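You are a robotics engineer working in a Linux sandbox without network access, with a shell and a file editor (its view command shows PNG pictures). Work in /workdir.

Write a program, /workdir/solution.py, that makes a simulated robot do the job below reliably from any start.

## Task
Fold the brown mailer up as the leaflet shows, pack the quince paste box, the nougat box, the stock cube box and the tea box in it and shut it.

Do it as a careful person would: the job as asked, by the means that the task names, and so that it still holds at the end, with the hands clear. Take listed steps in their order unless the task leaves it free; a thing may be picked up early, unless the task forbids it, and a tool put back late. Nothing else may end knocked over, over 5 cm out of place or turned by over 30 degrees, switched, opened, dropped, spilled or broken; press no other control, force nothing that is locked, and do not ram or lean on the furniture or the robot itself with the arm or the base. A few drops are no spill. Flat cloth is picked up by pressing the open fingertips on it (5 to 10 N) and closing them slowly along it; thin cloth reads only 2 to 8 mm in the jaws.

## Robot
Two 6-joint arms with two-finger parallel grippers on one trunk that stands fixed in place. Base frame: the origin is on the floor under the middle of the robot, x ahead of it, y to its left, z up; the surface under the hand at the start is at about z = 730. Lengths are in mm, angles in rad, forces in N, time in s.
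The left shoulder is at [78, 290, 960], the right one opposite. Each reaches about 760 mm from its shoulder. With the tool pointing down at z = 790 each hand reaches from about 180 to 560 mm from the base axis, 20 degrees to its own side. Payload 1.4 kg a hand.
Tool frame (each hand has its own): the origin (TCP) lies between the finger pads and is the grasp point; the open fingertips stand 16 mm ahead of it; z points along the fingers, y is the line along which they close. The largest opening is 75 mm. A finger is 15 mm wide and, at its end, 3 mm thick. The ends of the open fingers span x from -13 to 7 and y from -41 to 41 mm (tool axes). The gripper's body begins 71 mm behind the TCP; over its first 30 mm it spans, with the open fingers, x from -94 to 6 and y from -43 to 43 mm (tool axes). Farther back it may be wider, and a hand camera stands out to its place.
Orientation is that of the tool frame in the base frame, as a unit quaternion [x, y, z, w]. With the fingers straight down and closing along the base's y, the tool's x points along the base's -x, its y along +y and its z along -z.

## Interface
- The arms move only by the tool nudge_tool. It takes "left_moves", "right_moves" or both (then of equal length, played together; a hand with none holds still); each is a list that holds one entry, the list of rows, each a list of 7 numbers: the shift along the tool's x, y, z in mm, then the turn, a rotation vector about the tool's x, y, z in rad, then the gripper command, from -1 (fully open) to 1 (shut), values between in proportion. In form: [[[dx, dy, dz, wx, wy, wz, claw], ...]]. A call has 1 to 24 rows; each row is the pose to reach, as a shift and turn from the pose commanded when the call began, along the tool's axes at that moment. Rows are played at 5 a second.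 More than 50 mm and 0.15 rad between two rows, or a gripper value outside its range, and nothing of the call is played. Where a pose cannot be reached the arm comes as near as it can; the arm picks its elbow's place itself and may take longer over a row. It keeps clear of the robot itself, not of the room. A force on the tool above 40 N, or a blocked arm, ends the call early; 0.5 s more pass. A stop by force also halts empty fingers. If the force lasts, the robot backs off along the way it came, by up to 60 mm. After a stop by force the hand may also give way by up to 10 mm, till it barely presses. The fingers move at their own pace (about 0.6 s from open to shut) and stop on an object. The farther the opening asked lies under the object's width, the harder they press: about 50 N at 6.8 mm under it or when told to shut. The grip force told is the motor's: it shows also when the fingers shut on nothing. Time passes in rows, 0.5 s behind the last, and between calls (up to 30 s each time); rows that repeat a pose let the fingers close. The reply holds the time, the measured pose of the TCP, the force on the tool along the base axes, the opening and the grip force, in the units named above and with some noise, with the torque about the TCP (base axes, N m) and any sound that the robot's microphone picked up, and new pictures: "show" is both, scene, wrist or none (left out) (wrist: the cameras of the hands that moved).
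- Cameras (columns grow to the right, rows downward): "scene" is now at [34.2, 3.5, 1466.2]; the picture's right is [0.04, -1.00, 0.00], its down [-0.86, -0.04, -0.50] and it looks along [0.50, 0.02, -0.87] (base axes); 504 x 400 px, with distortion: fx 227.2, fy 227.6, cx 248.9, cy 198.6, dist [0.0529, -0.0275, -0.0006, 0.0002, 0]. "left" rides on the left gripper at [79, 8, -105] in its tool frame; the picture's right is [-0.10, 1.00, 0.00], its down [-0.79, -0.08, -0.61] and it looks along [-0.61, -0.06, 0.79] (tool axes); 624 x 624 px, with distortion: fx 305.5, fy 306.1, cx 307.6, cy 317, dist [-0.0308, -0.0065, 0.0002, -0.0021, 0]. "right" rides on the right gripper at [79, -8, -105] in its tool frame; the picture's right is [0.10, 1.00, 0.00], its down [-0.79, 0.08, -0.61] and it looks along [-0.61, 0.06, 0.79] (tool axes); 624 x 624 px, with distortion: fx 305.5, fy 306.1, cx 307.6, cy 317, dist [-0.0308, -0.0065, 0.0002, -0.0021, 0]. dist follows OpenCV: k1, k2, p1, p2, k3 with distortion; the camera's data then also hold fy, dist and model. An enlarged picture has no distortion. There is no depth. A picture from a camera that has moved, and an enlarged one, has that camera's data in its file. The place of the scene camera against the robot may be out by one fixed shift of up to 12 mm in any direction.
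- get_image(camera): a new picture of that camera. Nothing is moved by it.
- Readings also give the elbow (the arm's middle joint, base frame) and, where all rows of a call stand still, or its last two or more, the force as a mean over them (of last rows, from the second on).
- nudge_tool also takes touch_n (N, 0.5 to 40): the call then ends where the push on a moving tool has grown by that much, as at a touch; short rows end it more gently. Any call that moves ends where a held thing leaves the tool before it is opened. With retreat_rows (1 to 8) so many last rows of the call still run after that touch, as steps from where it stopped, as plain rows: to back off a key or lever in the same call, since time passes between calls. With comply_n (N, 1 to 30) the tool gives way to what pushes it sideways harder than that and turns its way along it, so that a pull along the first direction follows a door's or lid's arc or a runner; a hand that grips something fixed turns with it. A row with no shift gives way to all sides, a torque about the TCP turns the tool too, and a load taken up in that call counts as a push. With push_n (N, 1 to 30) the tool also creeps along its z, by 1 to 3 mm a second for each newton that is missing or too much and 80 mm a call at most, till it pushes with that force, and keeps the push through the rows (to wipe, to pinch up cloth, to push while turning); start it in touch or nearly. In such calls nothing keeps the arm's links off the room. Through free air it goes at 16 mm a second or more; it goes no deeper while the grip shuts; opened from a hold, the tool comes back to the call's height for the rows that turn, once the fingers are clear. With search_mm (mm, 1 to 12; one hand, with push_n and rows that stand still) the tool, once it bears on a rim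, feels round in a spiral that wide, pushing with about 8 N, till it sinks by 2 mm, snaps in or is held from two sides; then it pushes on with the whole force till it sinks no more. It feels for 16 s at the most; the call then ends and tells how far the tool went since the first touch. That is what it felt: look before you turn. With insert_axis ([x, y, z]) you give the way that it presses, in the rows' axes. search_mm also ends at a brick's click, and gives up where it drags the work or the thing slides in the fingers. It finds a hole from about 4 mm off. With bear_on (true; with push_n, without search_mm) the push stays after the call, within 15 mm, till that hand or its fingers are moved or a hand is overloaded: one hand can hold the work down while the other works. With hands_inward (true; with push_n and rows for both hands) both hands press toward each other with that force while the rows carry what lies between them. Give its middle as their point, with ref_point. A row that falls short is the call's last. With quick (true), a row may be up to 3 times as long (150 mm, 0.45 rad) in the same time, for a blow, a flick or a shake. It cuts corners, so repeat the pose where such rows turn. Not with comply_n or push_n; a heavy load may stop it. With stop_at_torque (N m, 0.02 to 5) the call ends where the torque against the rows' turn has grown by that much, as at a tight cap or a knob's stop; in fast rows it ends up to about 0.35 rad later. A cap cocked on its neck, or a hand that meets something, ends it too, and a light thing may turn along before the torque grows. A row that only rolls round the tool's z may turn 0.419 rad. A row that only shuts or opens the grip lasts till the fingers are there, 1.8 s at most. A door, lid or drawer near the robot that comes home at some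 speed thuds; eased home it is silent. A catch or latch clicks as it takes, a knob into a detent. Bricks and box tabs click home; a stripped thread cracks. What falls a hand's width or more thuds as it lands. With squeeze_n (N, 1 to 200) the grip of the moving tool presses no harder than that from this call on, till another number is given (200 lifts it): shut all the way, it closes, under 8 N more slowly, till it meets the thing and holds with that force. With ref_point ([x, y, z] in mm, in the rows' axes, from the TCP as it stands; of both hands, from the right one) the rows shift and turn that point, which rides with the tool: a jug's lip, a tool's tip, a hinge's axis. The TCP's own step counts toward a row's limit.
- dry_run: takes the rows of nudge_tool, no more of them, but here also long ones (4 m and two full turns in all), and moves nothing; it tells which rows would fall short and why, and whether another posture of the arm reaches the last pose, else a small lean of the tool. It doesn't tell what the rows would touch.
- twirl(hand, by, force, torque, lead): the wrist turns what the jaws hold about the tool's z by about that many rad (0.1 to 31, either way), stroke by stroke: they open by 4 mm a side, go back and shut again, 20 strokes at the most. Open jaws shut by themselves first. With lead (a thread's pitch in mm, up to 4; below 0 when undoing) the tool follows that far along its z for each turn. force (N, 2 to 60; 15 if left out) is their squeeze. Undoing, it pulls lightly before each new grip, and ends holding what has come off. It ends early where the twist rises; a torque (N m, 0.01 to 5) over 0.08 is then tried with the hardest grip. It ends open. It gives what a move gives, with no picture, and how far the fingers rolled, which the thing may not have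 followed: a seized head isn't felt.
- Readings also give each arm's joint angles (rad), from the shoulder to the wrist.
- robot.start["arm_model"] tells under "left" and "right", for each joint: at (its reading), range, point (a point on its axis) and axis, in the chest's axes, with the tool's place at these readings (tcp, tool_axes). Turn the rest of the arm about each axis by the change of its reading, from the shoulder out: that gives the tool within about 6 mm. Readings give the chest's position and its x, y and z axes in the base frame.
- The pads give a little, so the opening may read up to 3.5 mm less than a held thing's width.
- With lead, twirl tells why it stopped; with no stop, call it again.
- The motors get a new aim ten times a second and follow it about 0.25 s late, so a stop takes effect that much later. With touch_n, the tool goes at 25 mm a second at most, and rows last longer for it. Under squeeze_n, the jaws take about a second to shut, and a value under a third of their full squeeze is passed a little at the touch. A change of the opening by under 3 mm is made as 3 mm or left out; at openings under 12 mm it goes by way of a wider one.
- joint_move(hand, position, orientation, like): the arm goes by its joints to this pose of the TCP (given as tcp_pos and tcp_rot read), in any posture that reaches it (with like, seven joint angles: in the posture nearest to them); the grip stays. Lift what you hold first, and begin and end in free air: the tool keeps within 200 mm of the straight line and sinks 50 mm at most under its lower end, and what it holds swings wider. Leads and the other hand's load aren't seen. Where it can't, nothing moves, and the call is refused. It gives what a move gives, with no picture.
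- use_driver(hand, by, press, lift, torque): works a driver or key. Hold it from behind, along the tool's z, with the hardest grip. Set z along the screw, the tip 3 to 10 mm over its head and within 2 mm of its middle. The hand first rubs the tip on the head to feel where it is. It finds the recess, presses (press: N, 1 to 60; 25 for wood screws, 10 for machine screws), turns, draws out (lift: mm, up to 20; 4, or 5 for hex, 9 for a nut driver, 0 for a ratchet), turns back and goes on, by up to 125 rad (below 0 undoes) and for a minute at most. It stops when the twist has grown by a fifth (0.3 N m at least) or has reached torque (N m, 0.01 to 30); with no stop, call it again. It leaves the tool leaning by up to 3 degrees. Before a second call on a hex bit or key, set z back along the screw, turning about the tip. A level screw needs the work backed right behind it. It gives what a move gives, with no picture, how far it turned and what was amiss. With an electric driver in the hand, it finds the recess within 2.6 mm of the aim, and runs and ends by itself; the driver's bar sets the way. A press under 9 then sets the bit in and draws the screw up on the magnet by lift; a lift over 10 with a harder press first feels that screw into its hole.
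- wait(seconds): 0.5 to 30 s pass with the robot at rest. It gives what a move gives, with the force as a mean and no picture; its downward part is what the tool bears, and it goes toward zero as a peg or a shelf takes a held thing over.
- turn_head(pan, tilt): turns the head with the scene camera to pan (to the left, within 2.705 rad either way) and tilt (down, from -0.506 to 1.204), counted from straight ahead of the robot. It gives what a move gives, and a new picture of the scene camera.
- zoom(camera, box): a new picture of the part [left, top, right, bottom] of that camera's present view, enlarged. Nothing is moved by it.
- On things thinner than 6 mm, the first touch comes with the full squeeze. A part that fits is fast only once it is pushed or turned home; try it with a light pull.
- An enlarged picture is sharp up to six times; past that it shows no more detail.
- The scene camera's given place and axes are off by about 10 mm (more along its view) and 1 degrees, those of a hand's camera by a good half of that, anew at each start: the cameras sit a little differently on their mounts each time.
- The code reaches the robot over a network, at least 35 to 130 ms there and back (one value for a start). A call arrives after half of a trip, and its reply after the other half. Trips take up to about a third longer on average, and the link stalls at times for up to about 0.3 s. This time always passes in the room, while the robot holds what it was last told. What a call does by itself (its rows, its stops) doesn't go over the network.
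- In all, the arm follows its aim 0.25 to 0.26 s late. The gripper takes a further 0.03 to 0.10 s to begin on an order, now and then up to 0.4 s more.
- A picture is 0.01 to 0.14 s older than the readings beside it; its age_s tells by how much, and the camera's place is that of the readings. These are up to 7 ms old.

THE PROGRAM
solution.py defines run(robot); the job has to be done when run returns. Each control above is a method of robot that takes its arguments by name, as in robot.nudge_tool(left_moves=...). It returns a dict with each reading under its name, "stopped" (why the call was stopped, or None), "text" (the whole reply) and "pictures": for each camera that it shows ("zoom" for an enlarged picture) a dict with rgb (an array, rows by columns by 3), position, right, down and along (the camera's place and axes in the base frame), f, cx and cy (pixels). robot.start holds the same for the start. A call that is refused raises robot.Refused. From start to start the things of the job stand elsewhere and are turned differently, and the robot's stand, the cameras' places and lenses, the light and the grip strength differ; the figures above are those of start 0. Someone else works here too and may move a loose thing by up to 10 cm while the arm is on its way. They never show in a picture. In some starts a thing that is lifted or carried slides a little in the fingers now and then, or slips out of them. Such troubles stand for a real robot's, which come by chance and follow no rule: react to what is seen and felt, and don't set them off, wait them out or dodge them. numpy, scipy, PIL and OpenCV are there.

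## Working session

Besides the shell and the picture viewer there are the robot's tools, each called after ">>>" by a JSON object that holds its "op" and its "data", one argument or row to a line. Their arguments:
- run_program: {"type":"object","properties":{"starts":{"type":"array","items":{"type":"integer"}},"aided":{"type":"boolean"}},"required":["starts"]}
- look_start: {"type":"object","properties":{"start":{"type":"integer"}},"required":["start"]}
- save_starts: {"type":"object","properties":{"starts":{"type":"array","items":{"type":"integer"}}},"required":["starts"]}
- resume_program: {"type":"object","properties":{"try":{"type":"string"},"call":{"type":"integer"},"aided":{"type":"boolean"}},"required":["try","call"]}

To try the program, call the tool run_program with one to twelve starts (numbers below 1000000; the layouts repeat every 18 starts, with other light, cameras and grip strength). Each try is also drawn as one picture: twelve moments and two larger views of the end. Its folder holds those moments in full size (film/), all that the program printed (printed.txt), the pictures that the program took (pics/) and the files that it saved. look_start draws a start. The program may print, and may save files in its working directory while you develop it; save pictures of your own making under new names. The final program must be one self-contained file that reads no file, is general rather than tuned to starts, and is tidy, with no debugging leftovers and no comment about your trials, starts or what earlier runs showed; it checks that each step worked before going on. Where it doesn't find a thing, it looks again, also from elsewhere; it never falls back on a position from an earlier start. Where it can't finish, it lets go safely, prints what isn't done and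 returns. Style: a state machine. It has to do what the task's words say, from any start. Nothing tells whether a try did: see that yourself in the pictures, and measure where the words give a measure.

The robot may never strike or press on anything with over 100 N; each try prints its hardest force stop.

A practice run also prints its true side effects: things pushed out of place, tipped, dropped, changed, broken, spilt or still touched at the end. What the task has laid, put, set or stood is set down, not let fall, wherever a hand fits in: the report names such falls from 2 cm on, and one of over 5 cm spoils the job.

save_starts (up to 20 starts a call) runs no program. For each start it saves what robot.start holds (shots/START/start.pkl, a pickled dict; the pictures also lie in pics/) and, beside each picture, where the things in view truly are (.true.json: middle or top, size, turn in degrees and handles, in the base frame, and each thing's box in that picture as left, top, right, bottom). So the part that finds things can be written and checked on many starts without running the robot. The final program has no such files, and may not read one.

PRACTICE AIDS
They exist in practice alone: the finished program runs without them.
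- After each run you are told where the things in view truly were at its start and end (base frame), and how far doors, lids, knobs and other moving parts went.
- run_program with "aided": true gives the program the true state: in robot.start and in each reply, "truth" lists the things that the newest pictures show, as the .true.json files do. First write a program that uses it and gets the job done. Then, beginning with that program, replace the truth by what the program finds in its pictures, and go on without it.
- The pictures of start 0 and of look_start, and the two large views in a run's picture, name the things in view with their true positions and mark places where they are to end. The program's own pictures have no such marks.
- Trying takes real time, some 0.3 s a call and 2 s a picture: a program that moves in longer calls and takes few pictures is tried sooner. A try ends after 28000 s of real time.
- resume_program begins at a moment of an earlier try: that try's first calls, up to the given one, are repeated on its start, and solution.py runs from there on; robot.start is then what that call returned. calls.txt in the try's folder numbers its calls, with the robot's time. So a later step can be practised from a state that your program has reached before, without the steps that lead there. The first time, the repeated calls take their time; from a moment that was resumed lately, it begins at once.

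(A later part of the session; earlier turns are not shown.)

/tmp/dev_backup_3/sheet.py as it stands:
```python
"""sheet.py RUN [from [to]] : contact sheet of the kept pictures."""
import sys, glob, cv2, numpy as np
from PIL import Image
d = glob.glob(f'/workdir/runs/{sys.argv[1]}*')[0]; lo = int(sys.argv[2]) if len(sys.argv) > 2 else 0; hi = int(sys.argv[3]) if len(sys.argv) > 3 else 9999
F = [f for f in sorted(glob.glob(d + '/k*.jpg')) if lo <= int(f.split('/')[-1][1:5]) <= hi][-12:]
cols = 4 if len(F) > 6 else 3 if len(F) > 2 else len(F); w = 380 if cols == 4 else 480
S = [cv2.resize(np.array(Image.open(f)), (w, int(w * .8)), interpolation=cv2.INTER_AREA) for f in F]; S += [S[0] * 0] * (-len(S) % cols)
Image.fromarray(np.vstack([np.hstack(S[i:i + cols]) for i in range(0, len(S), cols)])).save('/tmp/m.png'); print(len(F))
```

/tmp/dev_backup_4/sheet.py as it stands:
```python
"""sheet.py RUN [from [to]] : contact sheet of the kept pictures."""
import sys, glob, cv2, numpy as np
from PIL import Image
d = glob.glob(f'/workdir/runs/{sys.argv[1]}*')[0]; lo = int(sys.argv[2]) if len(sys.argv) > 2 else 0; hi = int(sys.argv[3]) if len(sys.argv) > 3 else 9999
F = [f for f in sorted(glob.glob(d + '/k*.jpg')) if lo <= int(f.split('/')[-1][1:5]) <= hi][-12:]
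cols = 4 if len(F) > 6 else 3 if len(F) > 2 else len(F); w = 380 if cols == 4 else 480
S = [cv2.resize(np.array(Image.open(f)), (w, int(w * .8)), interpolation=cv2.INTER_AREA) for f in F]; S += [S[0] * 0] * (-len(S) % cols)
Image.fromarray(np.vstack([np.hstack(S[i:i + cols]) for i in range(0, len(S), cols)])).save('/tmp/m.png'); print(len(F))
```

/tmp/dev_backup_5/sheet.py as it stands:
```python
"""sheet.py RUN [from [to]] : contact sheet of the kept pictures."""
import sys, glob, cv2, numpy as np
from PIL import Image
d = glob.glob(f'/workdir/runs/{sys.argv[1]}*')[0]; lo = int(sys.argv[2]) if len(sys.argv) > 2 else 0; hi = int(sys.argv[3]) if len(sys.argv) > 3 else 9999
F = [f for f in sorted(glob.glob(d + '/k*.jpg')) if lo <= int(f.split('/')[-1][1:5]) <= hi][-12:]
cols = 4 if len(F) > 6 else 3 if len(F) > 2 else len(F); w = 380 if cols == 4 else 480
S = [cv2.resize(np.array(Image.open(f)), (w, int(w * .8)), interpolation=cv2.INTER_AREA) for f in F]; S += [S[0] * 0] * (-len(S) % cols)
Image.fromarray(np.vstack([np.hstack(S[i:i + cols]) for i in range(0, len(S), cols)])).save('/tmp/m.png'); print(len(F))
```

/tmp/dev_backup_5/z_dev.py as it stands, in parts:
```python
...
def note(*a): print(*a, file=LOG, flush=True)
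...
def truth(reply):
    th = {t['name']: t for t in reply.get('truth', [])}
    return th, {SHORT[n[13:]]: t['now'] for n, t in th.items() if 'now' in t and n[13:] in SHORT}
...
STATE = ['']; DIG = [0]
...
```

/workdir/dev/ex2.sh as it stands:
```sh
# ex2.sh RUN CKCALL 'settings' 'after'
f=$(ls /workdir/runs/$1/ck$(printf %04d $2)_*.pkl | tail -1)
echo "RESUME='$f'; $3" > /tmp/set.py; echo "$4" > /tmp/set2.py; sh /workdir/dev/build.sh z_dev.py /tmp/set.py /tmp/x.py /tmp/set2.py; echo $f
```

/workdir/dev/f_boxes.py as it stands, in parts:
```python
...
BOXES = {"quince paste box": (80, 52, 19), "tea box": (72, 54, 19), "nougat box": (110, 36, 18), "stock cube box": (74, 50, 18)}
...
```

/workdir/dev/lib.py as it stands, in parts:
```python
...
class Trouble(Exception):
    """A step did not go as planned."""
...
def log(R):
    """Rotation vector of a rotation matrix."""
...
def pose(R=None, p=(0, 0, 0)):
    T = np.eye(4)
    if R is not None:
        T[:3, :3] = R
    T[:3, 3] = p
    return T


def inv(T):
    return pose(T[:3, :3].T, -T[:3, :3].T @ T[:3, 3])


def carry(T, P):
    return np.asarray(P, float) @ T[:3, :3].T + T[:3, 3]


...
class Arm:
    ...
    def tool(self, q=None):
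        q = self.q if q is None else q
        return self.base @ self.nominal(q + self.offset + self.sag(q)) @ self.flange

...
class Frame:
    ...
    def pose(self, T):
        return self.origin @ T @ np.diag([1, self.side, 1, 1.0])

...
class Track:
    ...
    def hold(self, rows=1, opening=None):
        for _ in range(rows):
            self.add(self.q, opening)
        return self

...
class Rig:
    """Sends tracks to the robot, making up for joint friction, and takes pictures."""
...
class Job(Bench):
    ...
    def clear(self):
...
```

```bash
cd /workdir; for d in runs/170_*; do echo $d; grep -v agree $d/log.txt | grep -B1 -A3 '== roll_side' | grep -E 'watch|locate|straddle' | sed -E 's/ (lid|[LR]wing)=[-0-9.]*//g; s/l:0 w=2\.[0-9]\/[0-9]* lag=\[[^]]*\] F=\[[^]]*\]//; s/r:0 w=2\.[0-9]\/[0-9]* lag=\[[^]]*\] F=\[[^]]*\]//; s/locate \[[^]]*\] turn [-0-9.]* d=[0-9.]*//; s/\[[-0-9., ]*\] -?[0-9]+\.0/ /' | cut -c1-170; done
```

```text
runs/170_start210
[143]    share=0.74 back=82 | true   0 front=88 Rbe=90 Rfe=90 Rinner=3 Router=90 Rtop=4
[144]   straddle_side  r:24 w=30.7/0 lag=[  1 -12 -10] F=[ 0 -2  3]
[145]   watch   0 front=88 Rbe=89 Rfe=89 Rinner=58 Router=88 Rtop=92
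[193]    share=0.83 back=87 | true   1 front=89 Lbe=90 Lfe=90 Linner=4 Louter=90 Ltop=5 Rfe=90 Rinner=87 Router=90 Rtop=92
[194]   straddle_side l:24 w=28.1/2 lag=[-2 -8 -7] F=[0 0 3] 
[195]   watch   0 front=88 Lbe=89 Lfe=89 Linner=51 Louter=89 Ltop=98 Rfe=90 Rinner=87 Router=90 Rtop=92
runs/170_start215
[162]    share=0.86 back=82 | true   0 front=88 Lbe=90 Lfe=90 Linner=3 Louter=90 Ltop=6
[163]   straddle_side l:24 w=27.6/1 lag=[ -2 -13 -11] F=[ 0 -1  2] 
[164]   watch   0 back=84 front=88 Lbe=90 Lfe=90 Linner=62 Louter=90 Ltop=91
[213]    share=0.81 back=85 | true   1 front=89 Lfe=90 Linner=87 Louter=90 Ltop=92 Rfe=90 Rinner=4 Router=90 Rtop=6
[214]   straddle_side  r:24 w=28.1/2 lag=[  3  -9 -10] F=[2 0 2]
[215]   watch   0 front=88 Lfe=90 Linner=87 Louter=90 Ltop=92 Rbe=89 Rfe=89 Rinner=54 Router=89 Rtop=98
runs/170_start216
[159]    share=0.95 back=83 | true   0 back=83 front=88 Lbe=90 Lfe=90 Linner=3 Louter=90 Ltop=4
[160]   straddle_side l:24 w=30.8/0 lag=[ -2 -14 -13] F=[ 0 -1  3] 
[161]   watch   0 back=84 front=88 Lbe=90 Lfe=89 Linner=61 Louter=89 Ltop=92
[209]    share=0.87 back=87 | true   2 front=89 Lfe=90 Linner=86 Louter=90 Ltop=93 Rbe=90 Rfe=90 Rinner=3 Router=90 Rtop=4
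[210]   straddle_side  r:24 w=28.3/0 lag=[ 9  0 20] F=[ 4 -4 18]
[211]   watch   0 front=88 Lfe=90 Linner=86 Louter=90 Ltop=93 Rbe=90 Rfe=90 Rinner=17 Router=83 Rtop=91
runs/170_start217
[179]    share=0.83 back=83 | true   0 front=88 Rbe=90 Rfe=90 Rinner=3 Router=90 Rtop=6
[180]   straddle_side  r:24 w=30.7/0 lag=[  4 -16 -13] F=[ 1 -1  3]
[181]   watch   0 back=84 front=88 Rbe=90 Rfe=90 Rinner=64 Router=90 Rtop=90
[229]    share=0.81 back=85 | true   1 front=89 Lfe=90 Linner=4 Louter=90 Ltop=6 Rfe=90 Rinner=87 Router=90 Rtop=92
[230]   straddle_side l:24 w=27.8/1 lag=[-3 -8 -8] F=[-1 -1  4] 
[231]   watch   0 front=88 Lbe=89 Lfe=89 Linner=53 Louter=89 Ltop=98 Rfe=90 Rinner=87 Router=90 Rtop=92
runs/170_start218
[164]    share=0.95 back=82 | true   0 front=88 Rbe=90 Rfe=90 Rinner=4 Router=90 Rtop=5
[165]   straddle_side  r:24 w=30.8/0 lag=[  1 -13 -11] F=[0 0 3]
[166]   watch   0 back=84 front=88 Rbe=90 Rfe=90 Rinner=61 Router=90 Rtop=90
[214]    share=0.81 back=87 | true   1 front=90 Lfe=90 Linner=4 Louter=90 Ltop=5 Rfe=90 Rinner=87 Router=90 Rtop=92
[215]   straddle_side l:24 w=30.0/1 lag=[-2 -6 -9] F=[1 0 2] 
[216]   watch   0 front=89 Lbe=89 Lfe=89 Linner=52 Louter=89 Ltop=98 Rfe=90 Rinner=87 Router=90 Rtop=92
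runs/170_start219
[127]    share=0.87 back=82 | true   0 front=88 Lbe=90 Lfe=90 Linner=3 Louter=90 Ltop=6
[128]   straddle_side l:24 w=30.8/1 lag=[ -4 -15 -13] F=[ 0 -2  2] 
[129]   watch   0 back=84 front=88 Lbe=89 Lfe=90 Linner=63 Louter=89 Ltop=91
[174]    share=0.82 back=85 | true   2 front=89 Lfe=90 Linner=90 Louter=90 Ltop=90 Rbe=90 Rfe=90 Rinner=4 Router=90 Rtop=5
[175]   straddle_side  r:24 w=28.9/0 lag=[ 3 -7 -6] F=[-1  0  2]
[176]   watch   0 front=88 Lfe=90 Linner=90 Louter=90 Ltop=90 Rbe=89 Rfe=89 Rinner=54 Router=89 Rtop=98
```

```bash
cd /workdir; grep -v agree runs/170_start216/log.txt | sed -n '/\[20[5-9]\]/,/== pack/p' | sed -E 's/ (lid|[LR]wing)=[-0-9.]*//g; s/[lr]:0 w=2\.[0-9]\/[0-9]* lag=\[[^]]*\] F=\[[^]]*\]//' | cut -c1-190 | head -50
```

```text
[205]   raise_side l:9 w=2.2/50 lag=[ -5 -10  -5] F=[-3  0 12] r:4 w=0.0/39 lag=[ 2 -1 -4] F=[ 2  1 -1]
[206]   locate [418.4  12.7] turn -4.5 d=8.4 share=0.82 right outer=13 right inner=7 back=87 | true [423.0, 19.0, 733.0] -94.0 2 front=90 Lbe=90 Lfe=90 Linner=86 Louter=90 Ltop=93 Rbe=84 Rfe
[207]   stand_side  r:15 w=0.0/39 lag=[ 0 -1  0] F=[3 0 0]
[208]   stand_side l:2 w=2.2/50 lag=[-2 -4 -4] F=[ 3  3 10] r:0 w=0.0/39 lag=[ 0 -1  0] F=[ 3 -1 -1]
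[209]   locate [418.4  14.9] turn -4.4 d=2.3 share=0.87 back=87 | true [422.0, 20.0, 733.0] -94.0 2 front=89 Lfe=90 Linner=86 Louter=90 Ltop=93 Rbe=90 Rfe=90 Rinner=3 Router=90 Rtop=4
== roll_side call 209 t=413 cpu=21
[210]   straddle_side  r:24 w=28.3/0 lag=[ 9  0 20] F=[ 4 -4 18]
[211]   watch [421.0, 25.0, 731.0] -93.0 0 front=88 Lfe=90 Linner=86 Louter=90 Ltop=93 Rbe=90 Rfe=90 Rinner=17 Router=83 Rtop=91
== squeeze_side call 211 t=419 cpu=22
[212]   squeeze_side  r:4 w=24.8/0 lag=[ 3  2 29] F=[ 4 -5 16]
!! squeeze_side Trouble('the fingers are not astride the right side wall') squeeze_side:1905
[213] FAIL [421.0, 25.0, 731.0] -93.0 0 front=88 Lfe=90 Linner=87 Louter=90 Ltop=93 Rbe=91 Rfe=91 Rinner=20 Router=83 Rtop=90
== recover call 213 t=421 cpu=22
[217]   free r:10 w=41.0/0 lag=[ 3  2 -2] F=[-1  0 -2]
[218]   park r:14 w=75.1/0 lag=[-3 -1  0] F=[-1 -2 -2]
[220]   locate [416.6  18.8] turn -3.7 d=0.2 share=0.93 right outer=48 back=88 | true [421.0, 25.0, 731.0] -93.0 0 back=88 front=88 Lbe=90 Lfe=90 Linner=87 Louter=90 Ltop=93 Rbe=85 Rfe=85
[221]   recover_side l:2 w=2.2/50 lag=[-1 -4 -4] F=[ 3  3 14]
[222]   locate [416.6  19.1] turn -3.8 d=0.4 share=0.90 right outer=48 back=87 | true [421.0, 25.0, 732.0] -93.0 0 back=88 front=88 Lbe=90 Lfe=90 Linner=87 Louter=90 Ltop=93 Rbe=85 Rfe=85
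== catch_side call 222 t=432 cpu=24
[223]   approach  r:15 w=38.0/0 lag=[ 1 -1 -1] F=[ 1  1 -1]
[225]   straddle_side  r:39 w=30.6/0 lag=[ 0 -4 -6] F=[-2  0  2]
== squeeze_side call 225 t=446 cpu=24
[226]   squeeze_side  r:4 w=24.5/2 lag=[-1 -3  3] F=[ 1 -3  2]
[227]   squeeze_side  r:10 w=21.4/19 lag=[-7  0  6] F=[ 2 -3  3]
[228]   squeeze_side  r:17 w=20.7/14 lag=[-6 -1  7] F=[ 1 -2  2]
[229]   squeeze_side  r:17 w=20.0/13 lag=[-2 -2  8] F=[ 4 -3  1]
[230]   squeeze_side  r:5 w=14.0/26 lag=[-1 -1  8] F=[ 7 -4  2]
   <231> heard: click, click
[231]   squeeze_side  r:17 w=12.6/15 lag=[ 8 -4  1] F=[ 4 -3  1]
[232]   squeeze_side  r:5 w=29.5/0 lag=[ 2 -2 -1] F=[-2  1  0]
[233]   park  r:15 w=75.1/0 lag=[ 0 -1  1] F=[-3 -3 -2]
[235]   locate [414.4   8. ] turn -3.4 d=0.4 share=0.89 right outer=90 back=89 | true [419.0, 15.0, 733.0] -93.0 2 back=89 front=90 Lbe=90 Lfe=90 Linner=87 Louter=90 Ltop=92 Rfe=90 Rinner=96
[236]   locate [414.4   7.9] turn -3.4 d=0.1 share=0.89 back=89 | true [419.0, 15.0, 733.0] -93.0 2 back=89 front=90 Lbe=90 Lfe=90 Linner=87 Louter=90 Ltop=92 Rfe=90 Rinner=96
== lock_side call 236 t=473 cpu=26
[237]   approach  r:15 w=0.0/36 lag=[-2 -4  4] F=[ 0 -1  1]
[238]   lock_side  r:4 w=0.0/36 lag=[-1 -3  2] F=[0 0 1]
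[239]   lock_side  r:8 w=0.0/36 lag=[ 1 -2 -1] F=[ 0 -2  8]
[240]   lock_side  r:12 w=0.0/36 lag=[ 3  0 -4] F=[ 0  0 -1]
[241]   lock_side  r:4 w=0.0/36 lag=[1 5 1] F=[ 0 -1  1]
[242]   lock_side  r:8 w=0.0/36 lag=[ 2 -2 -1] F=[ 2 -2  9]
[243]   lock_side  r:12 w=0.0/36 lag=[ 3  0 -7] F=[ 0  0 -2]
[244]   lock_side  r:4 w=0.0/36 lag=[1 3 0] F=[ 1 -1  1]
[245]   lock_side  r:8 w=0.0/36 lag=[-1 -4 -1] F=[ 2 -2  8]
[246]   lock_side  r:12 w=0.0/36 lag=[ 1 -5 -4] F=[ 0  1 -2]
[247]   lock_side  r:4 w=0.0/36 lag=[ 0 -2 -1] F=[ 2 -1  0]
[248]   lock_side  r:8 w=0.0/36 lag=[ 0 -4 -1] F=[0 0 6]
[249]   lock_side  r:12 w=0.0/36 lag=[ 3 -5 -5] F=[ 1  1 -1]
[250]   lock_side  r:4 w=0.0/36 lag=[ 1 -2 -2] F=[ 2 -1  1]
[251]   lock_side  r:8 w=0.0/36 lag=[  1  -8 -13] F=[-1  0  3]
[252]   lock_side  r:4 w=0.0/36 lag=[ 0  0 -2] F=[ 2 -2 -2]
```

```bash
cd /workdir; grep -v agree runs/170_start219/log.txt | sed -n '/\[128\]/,/== ears/p' | sed -E 's/ (lid|[LR]wing)=[-0-9.]*//g; s/[lr]:0 w=2\.[0-9]\/[0-9]* lag=\[[^]]*\] F=\[[^]]*\]//' | cut -c1-170 | head -50; grep -v agree runs/170_start218/log.txt | sed -n '/\[165\]/,/== ears/p' | sed -E 's/ (lid|[LR]wing)=[-0-9.]*//g; s/[lr]:0 w=2\.[0-9]\/[0-9]* lag=\[[^]]*\] F=\[[^]]*\]//' | cut -c1-170 | head -50
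```

```text
[128]   straddle_side l:24 w=30.8/1 lag=[ -4 -15 -13] F=[ 0 -2  2] 
[129]   watch [431.0, -11.0, 731.0] -92.0 0 back=84 front=88 Lbe=89 Lfe=90 Linner=63 Louter=89 Ltop=91
== squeeze_side call 129 t=293 cpu=15
[130]   squeeze_side l:4 w=24.6/3 lag=[ -2 -11  -4] F=[-2 -3  0] 
[131]   squeeze_side l:10 w=10.9/22 lag=[-1 -6  0] F=[ 0 -2  1] 
   <132> heard: click, click
[132]   squeeze_side l:17 w=11.7/18 lag=[-2 -9 -1] F=[-4 -4  3] 
[133]   squeeze_side l:5 w=29.6/0 lag=[ 0 -1  0] F=[ 2  1 -1] 
[134]   park l:14 w=74.9/0 lag=[ 2  1 -2] F=[ 1 -2 -1] 
[136]   locate [433.1  -9.1] turn -3.0 d=0.1 share=0.88 left outer=89 back=86 | true [434.0, -9.0, 732.0] -93.0 0 back=87 front=87 Lfe=90 Rbe=-59
[137]   locate [433.2  -8.5] turn -3.0 d=0.6 share=0.88 back=86 | true [434.0, -9.0, 732.0] -93.0 0 back=87 front=87 Lfe=90 Rbe=-59
== lock_side call 137 t=307 cpu=16
[138]   approach l:15 w=0.0/36 lag=[-1  0  1] F=[-2 -1  0] 
[139]   lock_side l:4 w=0.0/36 lag=[1 0 1] F=[0 0 1] 
[140]   lock_side l:8 w=0.0/36 lag=[ 0 -3  1] F=[ 0  0 10] 
[141]   lock_side l:12 w=0.0/36 lag=[-1 -2 -4] F=[ 1  0 -1] 
[142]   lock_side l:4 w=0.0/36 lag=[1 4 4] F=[ 0 -1  1] 
[143]   lock_side l:8 w=0.0/36 lag=[-1 -4  0] F=[-1 -1 11] 
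[144]   lock_side l:12 w=0.0/36 lag=[-2 -4 -7] F=[ 0 -1 -1] 
[145]   lock_side l:4 w=0.0/37 lag=[-1 -1 -2] F=[-1 -1  0] 
[146]   lock_side l:8 w=0.0/37 lag=[ 1 -6 -2] F=[ 0 -1  9] 
[147]   lock_side l:4 w=0.0/36 lag=[-1 -3 -5] F=[ 0  0 -2] 
[148]   park l:15 w=74.9/0 lag=[-1  0 -3] F=[ 2 -1 -3] 
[150]   locate [432.6  -9.2] turn -2.7 d=0.1 share=0.89 left outer=89 back=87 | true [433.0, -9.0, 732.0] -93.0 0 back=88 front=88 Lfe=90 Rbe=-59
[151]   let_go r:7 w=30.0/0 lag=[-1 -2 -1] F=[-1  1 -2]
[152]   park r:19 w=74.9/0 lag=[-1 -2 -2] F=[-1 -3 -2]
[153]   locate [432.5  -8.4] turn -2.7 d=0.8 share=0.84 back=87 | true [433.0, -9.0, 731.0] -93.0 0 Lfe=90 Ltop=90
== ears call 153 t=344 cpu=18
[165]   straddle_side  r:24 w=30.8/0 lag=[  1 -13 -11] F=[0 0 3]
[166]   watch [429.0, 3.0, 731.0] -89.0 0 back=84 front=88 Rbe=90 Rfe=90 Rinner=61 Router=90 Rtop=90
== squeeze_side call 166 t=332 cpu=16
[167]   squeeze_side  r:4 w=24.2/2 lag=[  1 -12  -3] F=[ 1 -3  0]
[168]   squeeze_side  r:10 w=15.2/18 lag=[-4 -6  1] F=[ 1 -2  1]
   <169> heard: click, click
[169]   squeeze_side  r:17 w=11.7/13 lag=[ 5 -8 -2] F=[ 2 -1  0]
[170]   squeeze_side  r:5 w=29.6/0 lag=[ 2 -2 -3] F=[-1  1 -1]
[171]   park  r:14 w=74.9/0 lag=[ 2  1 -2] F=[1 1 0]
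[173]   locate [428.6  -0.7] turn 0.2 d=0.3 share=0.99 right outer=89 back=87 | true [430.0, -5.0, 732.0] -89.0 0 back=88 front=88 Lbe=-54 Rfe=90
[174]   locate [428.6  -1.1] turn 0.3 d=0.4 share=1.00 back=87 | true [430.0, -5.0, 732.0] -89.0 0 back=88 front=88 Lbe=-54 Rfe=90
== lock_side call 174 t=347 cpu=17
[175]   approach  r:14 w=0.0/38 lag=[ 0 -1  1] F=[ 2 -2  1]
[176]   lock_side  r:4 w=0.0/38 lag=[ 0 -1  1] F=[0 1 1]
[177]   lock_side  r:8 w=0.0/38 lag=[ 1 -4  1] F=[ 1 -1  7]
[178]   lock_side  r:12 w=0.0/38 lag=[ 2  0 -4] F=[ 0  0 -1]
[179]   lock_side  r:4 w=0.0/38 lag=[-1  4  4] F=[0 0 1]
[180]   lock_side  r:8 w=0.0/39 lag=[ 0 -4  1] F=[ 2 -2 11]
[181]   lock_side  r:12 w=0.0/39 lag=[ 3 -2 -7] F=[ 1 -1 -3]
[182]   lock_side  r:4 w=0.0/39 lag=[ 1  0 -3] F=[ 1 -1  1]
[183]   lock_side  r:8 w=0.0/39 lag=[ 0 -5  0] F=[ 1 -2 10]
[184]   lock_side  r:12 w=0.0/39 lag=[ 3 -2 -3] F=[ 1 -2 -1]
[185]   lock_side  r:4 w=0.0/39 lag=[1 1 1] F=[1 0 1]
[186]   lock_side  r:8 w=0.0/38 lag=[ 0 -5 -2] F=[ 1 -1  8]
[187]   lock_side  r:4 w=0.0/38 lag=[ 0 -3 -5] F=[ 2 -1  0]
[188]   park  r:14 w=74.5/0 lag=[-1 -2  1] F=[-2 -3 -2]
[190]   locate [427.9   0.4] turn 0.0 d=0.4 share=1.00 right outer=89 back=87 | true [429.0, -4.0, 732.0] -90.0 0 back=88 front=88 Lbe=-54 Rfe=90
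[191]   let_go l:7 w=30.0/0 lag=[ 1 -2 -1] F=[-2 -2 -1]
[192]   park l:19 w=74.5/0 lag=[ 0 -1 -2] F=[ 2 -1 -1]
[193]   locate [428.1  -0.3] turn -0.0 d=0.8 share=0.94 back=88 | true [429.0, -4.0, 731.0] -90.0 0 Rfe=90 Router=90 Rtop=92
== ears call 193 t=390 cpu=19
```

```bash
cd /workdir; grep -H "held thing left" runs/*/printed.txt | grep -v '!!' | sed -E 's/a move was cut short: stopped in//; s/: the held.*//; s/\/printed.txt//' | head -40; grep -v agree runs/170_start210/log.txt | sed -n '/\[26[0-9]\]/,/\[28[0-5]\]/p' | sed -E 's/ (lid|[LR](wing|fe|be|inner|outer|top))=[-0-9.]*//g' | cut -c1-170 | head -40
```

```text
runs/055_start11:   <155> stopped in row 5 (left hand)
runs/055_start11:<run_path>.Trouble:  row 5 (left hand)
runs/056_start11:   <155> stopped in row 5 (left hand)
runs/056_start11:   <160> stopped in row 2 (left hand)
runs/060_start11:   <207> heard: click, click | stopped in row 2 (right hand)
runs/065_start11:   <314> stopped in row 6 (right hand)
runs/068_start11:   <312> stopped in row 7 (right hand)
runs/137_start49:clear:  row 5 (left hand)
runs/137_start57:pack:  row 13 (left hand)
runs/137_start58:clear:  row 12 (left hand)
runs/142_start84:pack:  row 1 (left hand)
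runs/149_start80:clear:  row 3 (left hand)
runs/151_start200:clear:  row 5 (left hand)
runs/151_start204:pack:  row 14 (left hand)
runs/155_start212:pack:  row 5 (left hand)
runs/170_start210:pack:  row 7 (left hand)
runs/170_start217:clear:  row 3 (left hand)
[260]   fit_box stock cube box (array([483.9, 483.6, 739. ]), 31.3) | true [472.0, 487.0, 739.0] 33.0 0
[261]   pick l:10 w=74.7/0 lag=[ 0  0 -1] F=[ 0 -1  0]
[261]   fit_box stock cube box (array([481.5, 480.8, 739. ]), 31.7) | true [472.0, 487.0, 739.0] 33.0 0
[262]   take_up l:12 w=49.6/28 lag=[ 0 -1  1] F=[0 1 2]
[263]   take_up l:3 w=49.6/28 lag=[ 0 -2 -3] F=[ 0  0 -2]
   <264> stopped in row 7 (left hand): the held thing left the tool; the commanded pose is now the measured one
!! pack Trouble('a move was cut short: stopped in row 7 (left hand): the held thing left the tool; the commanded pose is now the measured one') pack:2007,lay_in:2020,fine
[267] FAIL [423.0, 2.0, 731.0] -62.0 0 back=90 front=90
== recover call 267 t=552 cpu=29
[271]   free l:10 w=75.1/0 lag=[ 0  0 -1] F=[ 0  0 -1]
[272]   park l:8 w=75.1/0 lag=[0 0 0] F=[ 0 -2 -1]
[273]   park r:1 w=75.1/0 lag=[0 0 0] F=[0 0 1]
[274]   locate [424.3  -1. ] turn 27.1 d=0.0 share=0.97 | true [423.0, 2.0, 731.0] -62.0 0
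== pack call 274 t=562 cpu=29
[275]   locate [424.3  -1. ] turn 27.1 d=0.0 share=0.96 | true [423.0, 2.0, 731.0] -62.0 0
[278]   fit_box stock cube box (array([483.9, 312.2, 739. ]), 32.1) | true [476.0, 316.0, 739.0] 33.0 0
[279]   pick l:11 w=75.1/0 lag=[1 1 0] F=[-1  0  1]
[279]   fit_box stock cube box (array([481.4, 310.7, 739. ]), 32.2) | true [476.0, 316.0, 739.0] 33.0 0
[280]   take_up l:12 w=49.6/26 lag=[-2 -1  0] F=[1 0 2]
```

```bash
cd /workdir/dev; ls ../runs/170_start215/ck*pack* ../runs/170_start215/ck*wings*; cat f_boxes.py; cat > /tmp/x.py <<'E'
DROP = []          # [n-th carrying play in lay_in, rows before its end]
_fine = Rig.play; SEEN = [0]
def dropping(rig, *tracks, **k):
    inside = any(f.name == 'lay_in' for f in traceback.extract_stack())
    if DROP and k.get('carrying') and inside:
        SEEN[0] += 1
        if SEEN[0] == DROP[0]:
            t = tracks[0]; job = JOB[0]
            P = [carry(inv(job.base) @ t.arm.tool(r[0]), (0, 0, 10)) for r in t.rows]; note('path', np.round(P).astype(int).tolist())
            i = next((i for i, p in enumerate(P) if abs(p[0]) < DROP[1]), len(P) - 1)
            t.rows = t.rows[:i + 1]; t.q = t.rows[-1][0]
            if i and abs(P[i][0]) < DROP[1]:
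                s = (abs(P[i-1][0]) - DROP[1]) / (abs(P[i-1][0]) - abs(P[i][0])); t.q = t.rows[-2][0] + s * (t.rows[-1][0] - t.rows[-2][0]); t.rows[-1] = (t.q, *t.rows[-1][1:])
            t.hold(1).hold(4, 75); _fine(rig, t); DROP.clear(); raise Trouble('injected drop')
    return _fine(rig, *tracks, **k)
Rig.play = dropping
_say = say
def say(rig, tag=''):
    _say(rig, tag); th = truth(rig.robot.last)[0]; B = JOB[0].base
    if 'FAIL' in tag or 'END' in tag or STATE[0] == 'pack':
        note('      boxes', ' '.join(f"{n.split()[0]}={carry(inv(B), th[n]['centre']).round().astype(int)}/{th[n].get('tilt')}" for n in BOXES if n in th and np.linalg.norm(carry(inv(B), th[n]['centre'])) < 260))
E
cat > rq.sh <<'E'
d=$(ls -dt /workdir/runs/*_start* | head -1); echo $d; grep -E '^==|^!!|boxes|path|heard|stopped|fit_box|drag|take_up' $d/log.txt | sed -E 's/ t=.*//; s/the commanded pose.*//' | uniq | cut -c1-${1:-160}
E
sh ex2.sh 170_start215 $(ls ../runs/170_start215/ck*pack* | sed -n 3p | sed -E 's/.*ck0*([0-9]+).*/\1/') "STOP='wings'" "DROP[:]=[1, 97]"
```

```text
../runs/170_start215/ck0244_pack.pkl
../runs/170_start215/ck0260_pack.pkl
../runs/170_start215/ck0276_pack.pkl
../runs/170_start215/ck0293_pack.pkl
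../runs/170_start215/ck0318_pack.pkl
../runs/170_start215/ck0318_wings.pkl
../runs/170_start215/ck0338_wings.pkl
../runs/170_start215/ck0357_wings.pkl


# ---------------------------------------------------------------- the small boxes

BOXES = {"quince paste box": (80, 52, 19), "tea box": (72, 54, 19), "nougat box": (110, 36, 18), "stock cube box": (74, 50, 18)}


def spot_box(view, name):
    """Roughly where a box of that colour lies, or None."""
    x, y = np.arange(100, 900, 4.0), np.arange(-700, 700, 4.0)
    share = cv2.blur(view.from_above(view.likeness(name), x, y, TABLE + 12), (9, 9))
    _, best, _, (j, i) = cv2.minMaxLoc(share)
    return np.array([x[i], y[j], TABLE]) if best > 0.3 else None


def spot_top(views, name, near):
    """The middle of the upper face of a box that may lie anyhow, from two pictures taken side by side above it, or None."""
    x, y, masks = near[0] + np.arange(-110, 110.0), near[1] + np.arange(-110, 110.0), [view.likeness(name) for view in views]
    best = (0.2, None)
    for z in TABLE + np.arange(18, 100, 2):
        plans = [view.from_above(mask, x, y, z) for view, mask in zip(views, masks)]
        a, b = (plan - cv2.GaussianBlur(plan, (0, 0), 4) for plan in plans)
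        match, (i, j) = (a * b).sum() / (np.linalg.norm(a) * np.linalg.norm(b) + 1), np.nonzero(plans[0] * plans[1] > 0.5)
        if match > best[0] and len(i) > 150:
            best = match, np.array([x[i].mean(), y[j].mean(), z])
    return best[1]


def fit_box(view, name, near):
    """The pose of the middle of the box that lies flat on the level of this point, close to it, or None."""
    length, width, height = BOXES[name]
    x, y, top = near[0] + np.arange(-110, 110.0), near[1] + np.arange(-110, 110.0), near[2] + height
    mask = (view.from_above(view.likeness(name), x, y, top) > 0.5).astype("u1")
    mask = cv2.morphologyEx(cv2.morphologyEx(mask, cv2.MORPH_OPEN, np.ones((3, 3))), cv2.MORPH_CLOSE, np.ones((11, 11)))
    outlines = cv2.findContours(mask, cv2.RETR_EXTERNAL, cv2.CHAIN_APPROX_SIMPLE)[0]
    if not outlines:
        return None
    hull = np.concatenate([c for c in outlines if cv2.contourArea(c) > 0.2 * max(map(cv2.contourArea, outlines))] or outlines)
    hull = cv2.convexHull(hull)[:, 0, ::-1] + np.array([x[0], y[0]])
    eye, ways = view.camera[:3, 3], np.array([(cosd(a), sind(a)) for a in range(0, 360, 6)]).T
    shrink = (eye[2] - top) / (eye[2] - near[2])                 # the box's foot shows this much nearer to the camera
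    rim = np.array([(1, 1), (1, -1), (-1, -1), (-1, 1)]) * (length / 2 - 2, width / 2 - 2)

    def misses(x):
        """By how much the box at x reaches farther than the patch of colour, in each direction."""
        lid = rim @ rot([0, 0, x[2]])[:2, :2].T + x[:2]
        return (np.r_[lid, eye[:2] + (lid - eye[:2]) * shrink] @ ways).max(0) + x[3] - (hull @ ways).max(0)

    fits = [least_squares(misses, [*(hull.min(0) + hull.max(0)) / 2, yaw, 1.5], loss="cauchy", x_scale=(1, 1, 0.03, 1), max_nfev=30,
                          bounds=([-np.inf] * 3 + [-1.5], [np.inf] * 3 + [4])) for yaw in np.radians(np.arange(0, 180, 30))]
    best = min(fits, key=lambda fit: fit.cost)
    if np.percentile(np.abs(best.fun), 70) > 2:
        return None
    return flat_pose(*best.x[:3], near[2] + height / 2)


def box_balls(name, box):
    """Balls that stand for a box."""
    length, width, height = BOXES[name]
    points = [(x, y, 0) for x in np.linspace(9 - length / 2, length / 2 - 9, 5) for y in np.linspace(9 - width / 2, width / 2 - 9, 3)]
    return np.c_[carry(box, points), np.full(len(points), height / 2 + 2)]


def box_shown(view, name, box):
    """The share of the box's top that has its colour in the picture, if it has this pose."""
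    length, width, height = BOXES[name]
    top = [(x, y, height / 2) for x in np.linspace(-0.4, 0.4, 12) * length for y in np.linspace(-0.4, 0.4, 8) * width]
    mask = cv2.morphologyEx(view.likeness(name), cv2.MORPH_CLOSE, np.ones((11, 11)))
    return sample(mask, view.project(carry(box, top))).mean()


def like(box, other):
    """Of the two poses of a box that look the same, the one nearer to the other."""
    return box if box[:3, 0] @ other[:3, 0] > 0 else box @ flat_pose(0, 0, math.pi, 0)
/workdir/runs/170_start215/ck0276_pack.pkl
```

>>> {"op": "resume_program", "data": {
  "try": "170_start215",
  "call": 276,
  "aided": true
}}

```text
start 215: the program ran to its end; ended at 815 s after 143 calls; force stops 0; side effects: none; picture: runs/171_start215/film.png
truly, at the start (base frame, mm): brown mailer middle [317.0, 74.0, 731.0], turned -79.0 degrees; quince paste box middle [451.0, 347.0, 739.0], turned -64.0 degrees; brown mailer inside top [321.0, 75.0, 733.0], turned -79.0 degrees; nougat box middle [286.0, -312.0, 739.0], turned 72.0 degrees; stock cube box middle [260.0, 424.0, 739.0], turned 1.0 degrees; tea box middle [490.0, -204.0, 739.0], turned -142.0 degrees; brown mailer left outer wall middle [294.0, 199.0, 731.0], turned to -0.0 degrees (shut 90.0, open 0.0); brown mailer left back ear middle [377.0, 207.0, 731.0], turned to 0.0 degrees (shut 90.0, open 0.0); brown mailer left wall top middle [288.0, 230.0, 731.0], turned to 0.0 degrees (shut 90.0, open 0.0); brown mailer left inner wall middle [282.0, 261.0, 731.0], turned to 0.0 degrees (shut 90.0, open 0.0); brown mailer left front ear middle [213.0, 176.0, 731.0], turned to -0.0 degrees (shut 90.0, open 0.0); brown mailer left lid wing middle [464.0, 212.0, 731.0],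 turned to 0.0 degrees (shut 90.0, open 0.0); brown mailer back wall middle [401.0, 90.0, 731.0], turned to -0.0 degrees (shut 90.0, open 0.0); brown mailer right front ear middle [257.0, -59.0, 731.0], turned to -0.0 degrees (shut 90.0, open 0.0); brown mailer right outer wall middle [341.0, -51.0, 731.0], turned to -0.0 degrees (shut 90.0, open 0.0); brown mailer right wall top middle [347.0, -82.0, 731.0], turned to 0.0 degrees (shut 90.0, open 0.0)
truly, at the end (base frame, mm): brown mailer middle [521.0, 18.0, 731.0], turned -77.0 degrees; quince paste box middle [508.0, 71.0, 742.0], turned -166.0 degrees; brown mailer inside top [525.0, 18.0, 733.0], turned -77.0 degrees; nougat box middle [479.0, -432.0, 739.0], turned 0.0 degrees; stock cube box middle [506.0, 51.0, 761.0], turned -80.0 degrees; tea box middle [531.0, 9.0, 742.0], turned -167.0 degrees; brown mailer left lid wing middle [556.0, 136.0, 844.0], turned to -1.3 degrees (shut 90.0, open 0.0)
truly, parts that move: brown mailer left outer wall turns from 90 (shut) to 0 (open) degrees: -0 at the start, -2.3 to 90.6 on the way, 89.5 at the end; brown mailer left back ear turns from 90 (shut) to 0 (open) degrees: 0 at the start, 0 to 91.4 on the way, 89.5 at the end; brown mailer left wall top turns from 90 (shut) to 0 (open) degrees: 0 at the start, 0 to 92.8 on the way, 91.7 at the end; brown mailer left inner wall turns from 90 (shut) to 0 (open) degrees: 0 at the start, 0 to 104.2 on the way, 87.5 at the end; brown mailer left front ear turns from 90 (shut) to 0 (open) degrees: -0 at the start, -0 to 92.2 on the way, 89.5 at the end; brown mailer left lid wing turns from 90 (shut) to 0 (open) degrees: 0 at the start, -1.5 to 0.7 on the way, -1.3 at the end; brown mailer back wall turns from 90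 (shut) to 0 (open) degrees: -0 at the start, -0.1 to 138.2 on the way, 89.2 at the end; brown mailer right front ear turns from 90 (shut) to 0 (open) degrees: -0 at the start, -0 to 90.6 on the way, 89.5 at the end
!! 284 pack injected drop pack:2007,lay_in:2020,dropping:2465
pack: injected drop
!! 314 rescue the box has landed on something rescue:2057,lay_down:1476,set_down:1507
rescue: the box has landed on something
!! 375 rescue the left hand cannot reach [555.  52. 929.] rescue:2041,look_down:1290,reach:1327,joints_for:244
rescue: the left hand cannot reach [555.  52. 929.]
!! 387 rescue the left hand cannot reach [555.  52. 929.] rescue:2041,look_down:1290,reach:1327,joints_for:244
rescue: the left hand cannot reach [555.  52. 929.]
!! 399 rescue the left hand cannot reach [555.  52. 929.] rescue:2041,look_down:1290,reach:1327,joints_for:244
rescue: the left hand cannot reach [555.  52. 929.]
!! 411 rescue the left hand cannot reach [555.  52. 929.] rescue:2041,look_down:1290,reach:1327,joints_for:244
rescue: the left hand cannot reach [555.  52. 929.]
Not done: the step 'rescue' and those after it.
```

```bash
cd /workdir/dev; sh rq.sh 200
```

```text
/workdir/runs/171_start215
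== pack call 276
      boxes quince=[-41  -1  11]/0 tea=[26  6 11]/0
[280]   fit_box stock cube box (array([354.3, 523.5, 739. ]), 179.7) | true [346.0, 528.0, 739.0] 0.0 0
[281]   fit_box stock cube box (array([347.4, 524.6, 739. ]), 0.3) | true [346.0, 528.0, 739.0] 0.0 0
path [[-476, 170, 64], [-443, 172, 83], [-411, 170, 102], [-379, 164, 121], [-348, 154, 141], [-318, 140, 161], [-291, 123, 181], [-266, 103, 202], [-245, 80, 222], [-227, 54, 241], [-214, 28, 261], [
   <284> heard: thud
!! pack Trouble('injected drop') pack:2007,lay_in:2020,dropping:2465
      boxes quince=[-41  -1  11]/0 tea=[26  6 11]/0 stock=[-75 -24  51]/39
== recover call 285
== pack call 292
      boxes quince=[-42  -1  11]/0 tea=[26  6 11]/0 stock=[-75 -24  51]/39
== rescue call 294
[298]   fit_box stock cube box None | true [370.0, 54.0, 782.0] -64.0 39
== pack call 301
      boxes quince=[-38  -6  11]/0 tea=[27  2 11]/0 stock=[-64 -29  48]/31
== rescue call 305
[309]   fit_box stock cube box (array([423.7, 107.7, 781. ]), 121.3) | true [419.0, 107.0, 779.0] -60.0 31
!! rescue Trouble('the box has landed on something') rescue:2057,lay_down:1476,set_down:1507
      boxes 
== recover call 315
== pack call 324
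      boxes quince=[-62  -7  11]/0 tea=[ 4  2 11]/0 stock=[-60 -35  30]/0
== rescue call 326
[330]   fit_box stock cube box (array([440.6,  86.1, 759. ]), 116.2) | true [434.0, 89.0, 761.0] -65.0 0
== pack call 333
      boxes quince=[-62  -7  11]/0 tea=[ 4  2 11]/0 stock=[-43 -12  30]/0
== rescue call 337
[343]   fit_box stock cube box (array([522.5,  48.9, 739. ]), 106.5) | true [498.0, 52.0, 761.0] -72.0 0
== pack call 343
      boxes quince=[-61  -9  11]/0 tea=[ 5  1 11]/0 stock=[-43 -13  30]/0
== rescue call 347
[351]   fit_box stock cube box (array([505.9,  47.7, 755. ]), 107.1) | true [501.0, 52.0, 761.0] -74.0 0
== pack call 354
      boxes quince=[-61  -8  11]/0 tea=[ 5  1 11]/0 stock=[-43 -14  30]/0
== rescue call 356
[362]   fit_box stock cube box (array([529.1,  48.8, 739. ]), 101.1) | true [505.0, 52.0, 761.0] -79.0 0
== pack call 362
      boxes quince=[-60  -9  11]/0 tea=[ 6  1 11]/0 stock=[-42 -15  30]/0
== rescue call 364
[368]   fit_box stock cube box (array([512.1,  48.4, 757. ]), 100.3) | true [506.0, 52.0, 761.0] -80.0 0
== pack call 371
      boxes quince=[-60  -9  11]/0 tea=[ 5  0 11]/0 stock=[-41 -15  30]/0
== rescue call 373
!! rescue Trouble('the left hand cannot reach [555.  52. 929.]') rescue:2041,look_down:1290,reach:1327,joints_for:244
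      boxes quince=[-60  -9  11]/0 tea=[ 5  0 11]/0 stock=[-41 -15  30]/0
== recover call 376
== pack call 383
      boxes quince=[-60  -9  11]/0 tea=[ 5  0 11]/0 stock=[-41 -15  30]/0
== rescue call 385
!! rescue Trouble('the left hand cannot reach [555.  52. 929.]') rescue:2041,look_down:1290,reach:1327,joints_for:244
      boxes quince=[-60  -9  11]/0 tea=[ 5  0 11]/0 stock=[-41 -15  30]/0
== recover call 388
== pack call 395
      boxes quince=[-60  -9  11]/0 tea=[ 5  0 11]/0 stock=[-41 -15  30]/0
== rescue call 397
!! rescue Trouble('the left hand cannot reach [555.  52. 929.]') rescue:2041,look_down:1290,reach:1327,joints_for:244
      boxes quince=[-60  -9  11]/0 tea=[ 5  0 11]/0 stock=[-41 -15  30]/0
== recover call 400
== pack call 407
      boxes quince=[-60  -9  11]/0 tea=[ 5  0 11]/0 stock=[-41 -15  30]/0
== rescue call 409
!! rescue Trouble('the left hand cannot reach [555.  52. 929.]') rescue:2041,look_down:1290,reach:1327,joints_for:244
      boxes quince=[-60  -9  11]/0 tea=[ 5  0 11]/0 stock=[-41 -15  30]/0
```

```bash
cd /workdir/dev; grep path ../runs/171_start215/log.txt; python3 sheet.py 171_start215 284 345; cat fake.py | head -70
```

```text
path [[-476, 170, 64], [-443, 172, 83], [-411, 170, 102], [-379, 164, 121], [-348, 154, 141], [-318, 140, 161], [-291, 123, 181], [-266, 103, 202], [-245, 80, 222], [-227, 54, 241], [-214, 28, 261], [-204, 0, 280], [-186, -1, 267], [-169, -4, 254], [-152, -8, 241], [-136, -13, 228], [-120, -18, 215], [-105, -25, 201], [-90, -33, 188], [-76, -42, 174], [-63, -51, 160], [-50, -62, 147], [-32, -44, 129], [-15, -26, 109], [-1, -8, 87], [-1, -8, 87]]
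11
"""Offline kinematic check of the whole job with a robot that follows perfectly."""
import sys, pickle, json, glob, time
import lib
from lib import *
np.set_printoptions(precision=0, suppress=True, linewidth=190)
class FakeRobot:
    def __init__(s, start): s.start = start
    def wait(s, **k): return dict(text='')
    def joint_move(s, **k): return dict(text='')
    Refused = KeyError
def fake(n, verbose=False, mirror=False):
    start = pickle.load(open(f'/workdir/shots/{n}/start.pkl', 'rb'))
    tj = json.load(open(glob.glob(f'/workdir/shots/{n}/pics/*scene.true.json')[0])); things = tj if isinstance(tj, list) else tj.get('things', tj.get('truth'))
    th = {t['name']: t for t in things}
    for f in glob.glob(f'/workdir/shots/{n}/pics/*.true.json'):
        tj = json.load(open(f))
        for t in (tj if isinstance(tj, list) else tj.get('things', tj.get('truth'))): th.setdefault(t['name'], t)
    job = Job(FakeRobot(start)); rig = job.rig; log = {}; cur = ['']
    def play(*tracks, **k):
        tracks = [t for t in tracks if t.rows]
        for i in range(max(len(t.rows) for t in tracks)):
            for t in tracks: t.arm.q, t.arm.opening, t.arm.force = t.rows[min(i, len(t.rows) - 1)]
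            B = {h: a.balls(a.q, a.opening) for h, a in rig.arms.items()}; C = [a.balls(a.q + a.strain(a.q, a.force), a.opening) for a in rig.arms.values()]; L = log.setdefault(cur[0], dict(body=999, arms=999, leaf=999, elbow=999, mail=999, up=999, rows=0)); L['rows'] += 1
            L['body'] = min(L['body'], *[body_room(b) for b in C]); L['arms'] = min(L['arms'], room_between(*C))
            L['elbow'] = min(L['elbow'], *[100 * a.q[2] for a in rig.arms.values()])
            if job.table:
                L['leaf'] = min(L['leaf'], *[job.table.before_leaflet(b, b[:, 3]) for b in B.values()])
                if cur[0].startswith('pack'): L['up'] = min(L['up'], *[room_to_panels(b[12:], panel_poses(job.base, job.angles)) for b in B.values()])
                if verbose:
                    for h, b in B.items():
                        if cur[0].startswith('pack'):
                            for name, T in panel_poses(job.base, job.angles).items():
                                r = [room_to_panels(b[k:k+1], {name: T}) for k in range(12, len(b))] if room_to_panels(b[12:], {name: T}) < 3 else [9]
                                if min(r) < 3: print(cur[0], i, h, name, 12 + np.argmin(r), round(min(r)), carry(inv(job.base), b[12 + np.argmin(r), :3]))
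                        if job.table.before_leaflet(b, b[:, 3]) < 5:
                            k = np.argmin([job.table.before_leaflet(x[None], x[3]) for x in b]); print(cur[0], i, h, 'leaf', k, b[k])
        if job.table: L['mail'] = min(L['mail'], job.table.before_leaflet(corners(job.base, job.angles)))
        rig.clicks += 2
    rig.play = play; rig.where = lambda h: rig.arms[h].tool(); rig.look = lambda *a: None; rig.hand_view = lambda h: type('V', (), {'balance': lambda s: np.zeros(2)})(); rig.correct = lambda *a: None; rig.rest = lambda *a: None; rig.lag = lambda h: np.zeros(3); job.recognise = lambda *a: None; rig.squeezes = lambda h: True; lib.fit_mailer = lambda v, b, a, l: (b, a, a['lid']); lib.agreement = lambda *a: 1
    rig.width = lambda h: 2.3 if rig.arms[h].opening < 1 else rig.arms[h].opening + (6 if rig.arms[h].opening > 20 else 1.2)
    m = th['brown mailer']; base = flat_pose(*m['centre'][:2], math.radians(m['yaw']), TABLE + HALF)
    lib.spot_blank = lambda v: (base, 1); lib.settle_eye = lambda v, b: (rig.eye, b, 1); lib.calibrate = lambda a, v: (len(v), 0); lib.box_shown = lambda *a: 1
    if n < 9:
        d = pickle.load(open(f'/workdir/runs/072_start{n + 18}/survey.pkl', 'rb')); t = RealTable(View(dict(d['wide'][1], rgb=d['wide'][0]), d['eye'], d['balls']))
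    else:
        t = RealTable(View(start['pictures']['scene'], rig.eye)); t.near = max(215, np.median(t.foot[:, 0]) - 475); t.left, t.right = min(t.left, 600), max(t.right, -560)
    lib.Table = lambda v: t
    truth = {k: flat_pose(*th[k]['centre'][:2], math.radians(th[k]['yaw']), TABLE + BOXES[k][2] / 2) for k in BOXES}
    job.find_box = lambda name: job.boxes.setdefault(name, truth[name]); lib.fit_box = lambda v, name, near: job.boxes.get(name)
    def locate(*a):
        if cur[0].startswith('place') and abs(math.degrees(wrap(yaw_of(job.base) - yaw_of(job.site)))) < 7.2: job.base = job.base @ MIDDLE @ flat_pose(0, 0, wrap(yaw_of(job.site) - yaw_of(job.base)), 0) @ inv(MIDDLE)
        return 0
    job.locate = locate; job.still_shows = lambda *a: False
    state = 'survey'; seen = {}; t0 = time.time(); err = ''
    while state != 'done':
        seen[state] = seen.get(state, 0) + 1; cur[0] = f'{state}{seen[state]}'
        if seen[state] > 7: err = 'LOOP ' + state; break
        try: state = getattr(job, state)()
        except Trouble as e:
            import traceback; err = f'{cur[0]}: {e} @' + ','.join(str(f.lineno) for f in traceback.extract_tb(e.__traceback__)[1:-1]); break
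    bad = [f"{k}:" + ' '.join(f'{a}={v[a]:.0f}' for a, lim in (('body', 21), ('elbow', 68), ('arms', 22), ('leaf', 10), ('mail', 15), ('up', -30)) if v[a] < lim) for k, v in log.items()]
    print(n, 'm', job.side, 'near %.0f foot %.0f site %.0f' % (t.near, t.foot[:, 0].min(), job.site[0, 3]), {k: v for k, v in seen.items() if k in ('clear', 'place')}, 'rows', sum(v['rows'] for v in log.values()), '%.0fs' % (time.time() - t0), err, '|', '; '.join(b for b in bad if not b.endswith(':')), flush=True)
RealTable = lib.Table
if __name__ == '__main__':
    for n in sys.argv[1:]: fake(int(n.strip('v')), 'v' in n)
```

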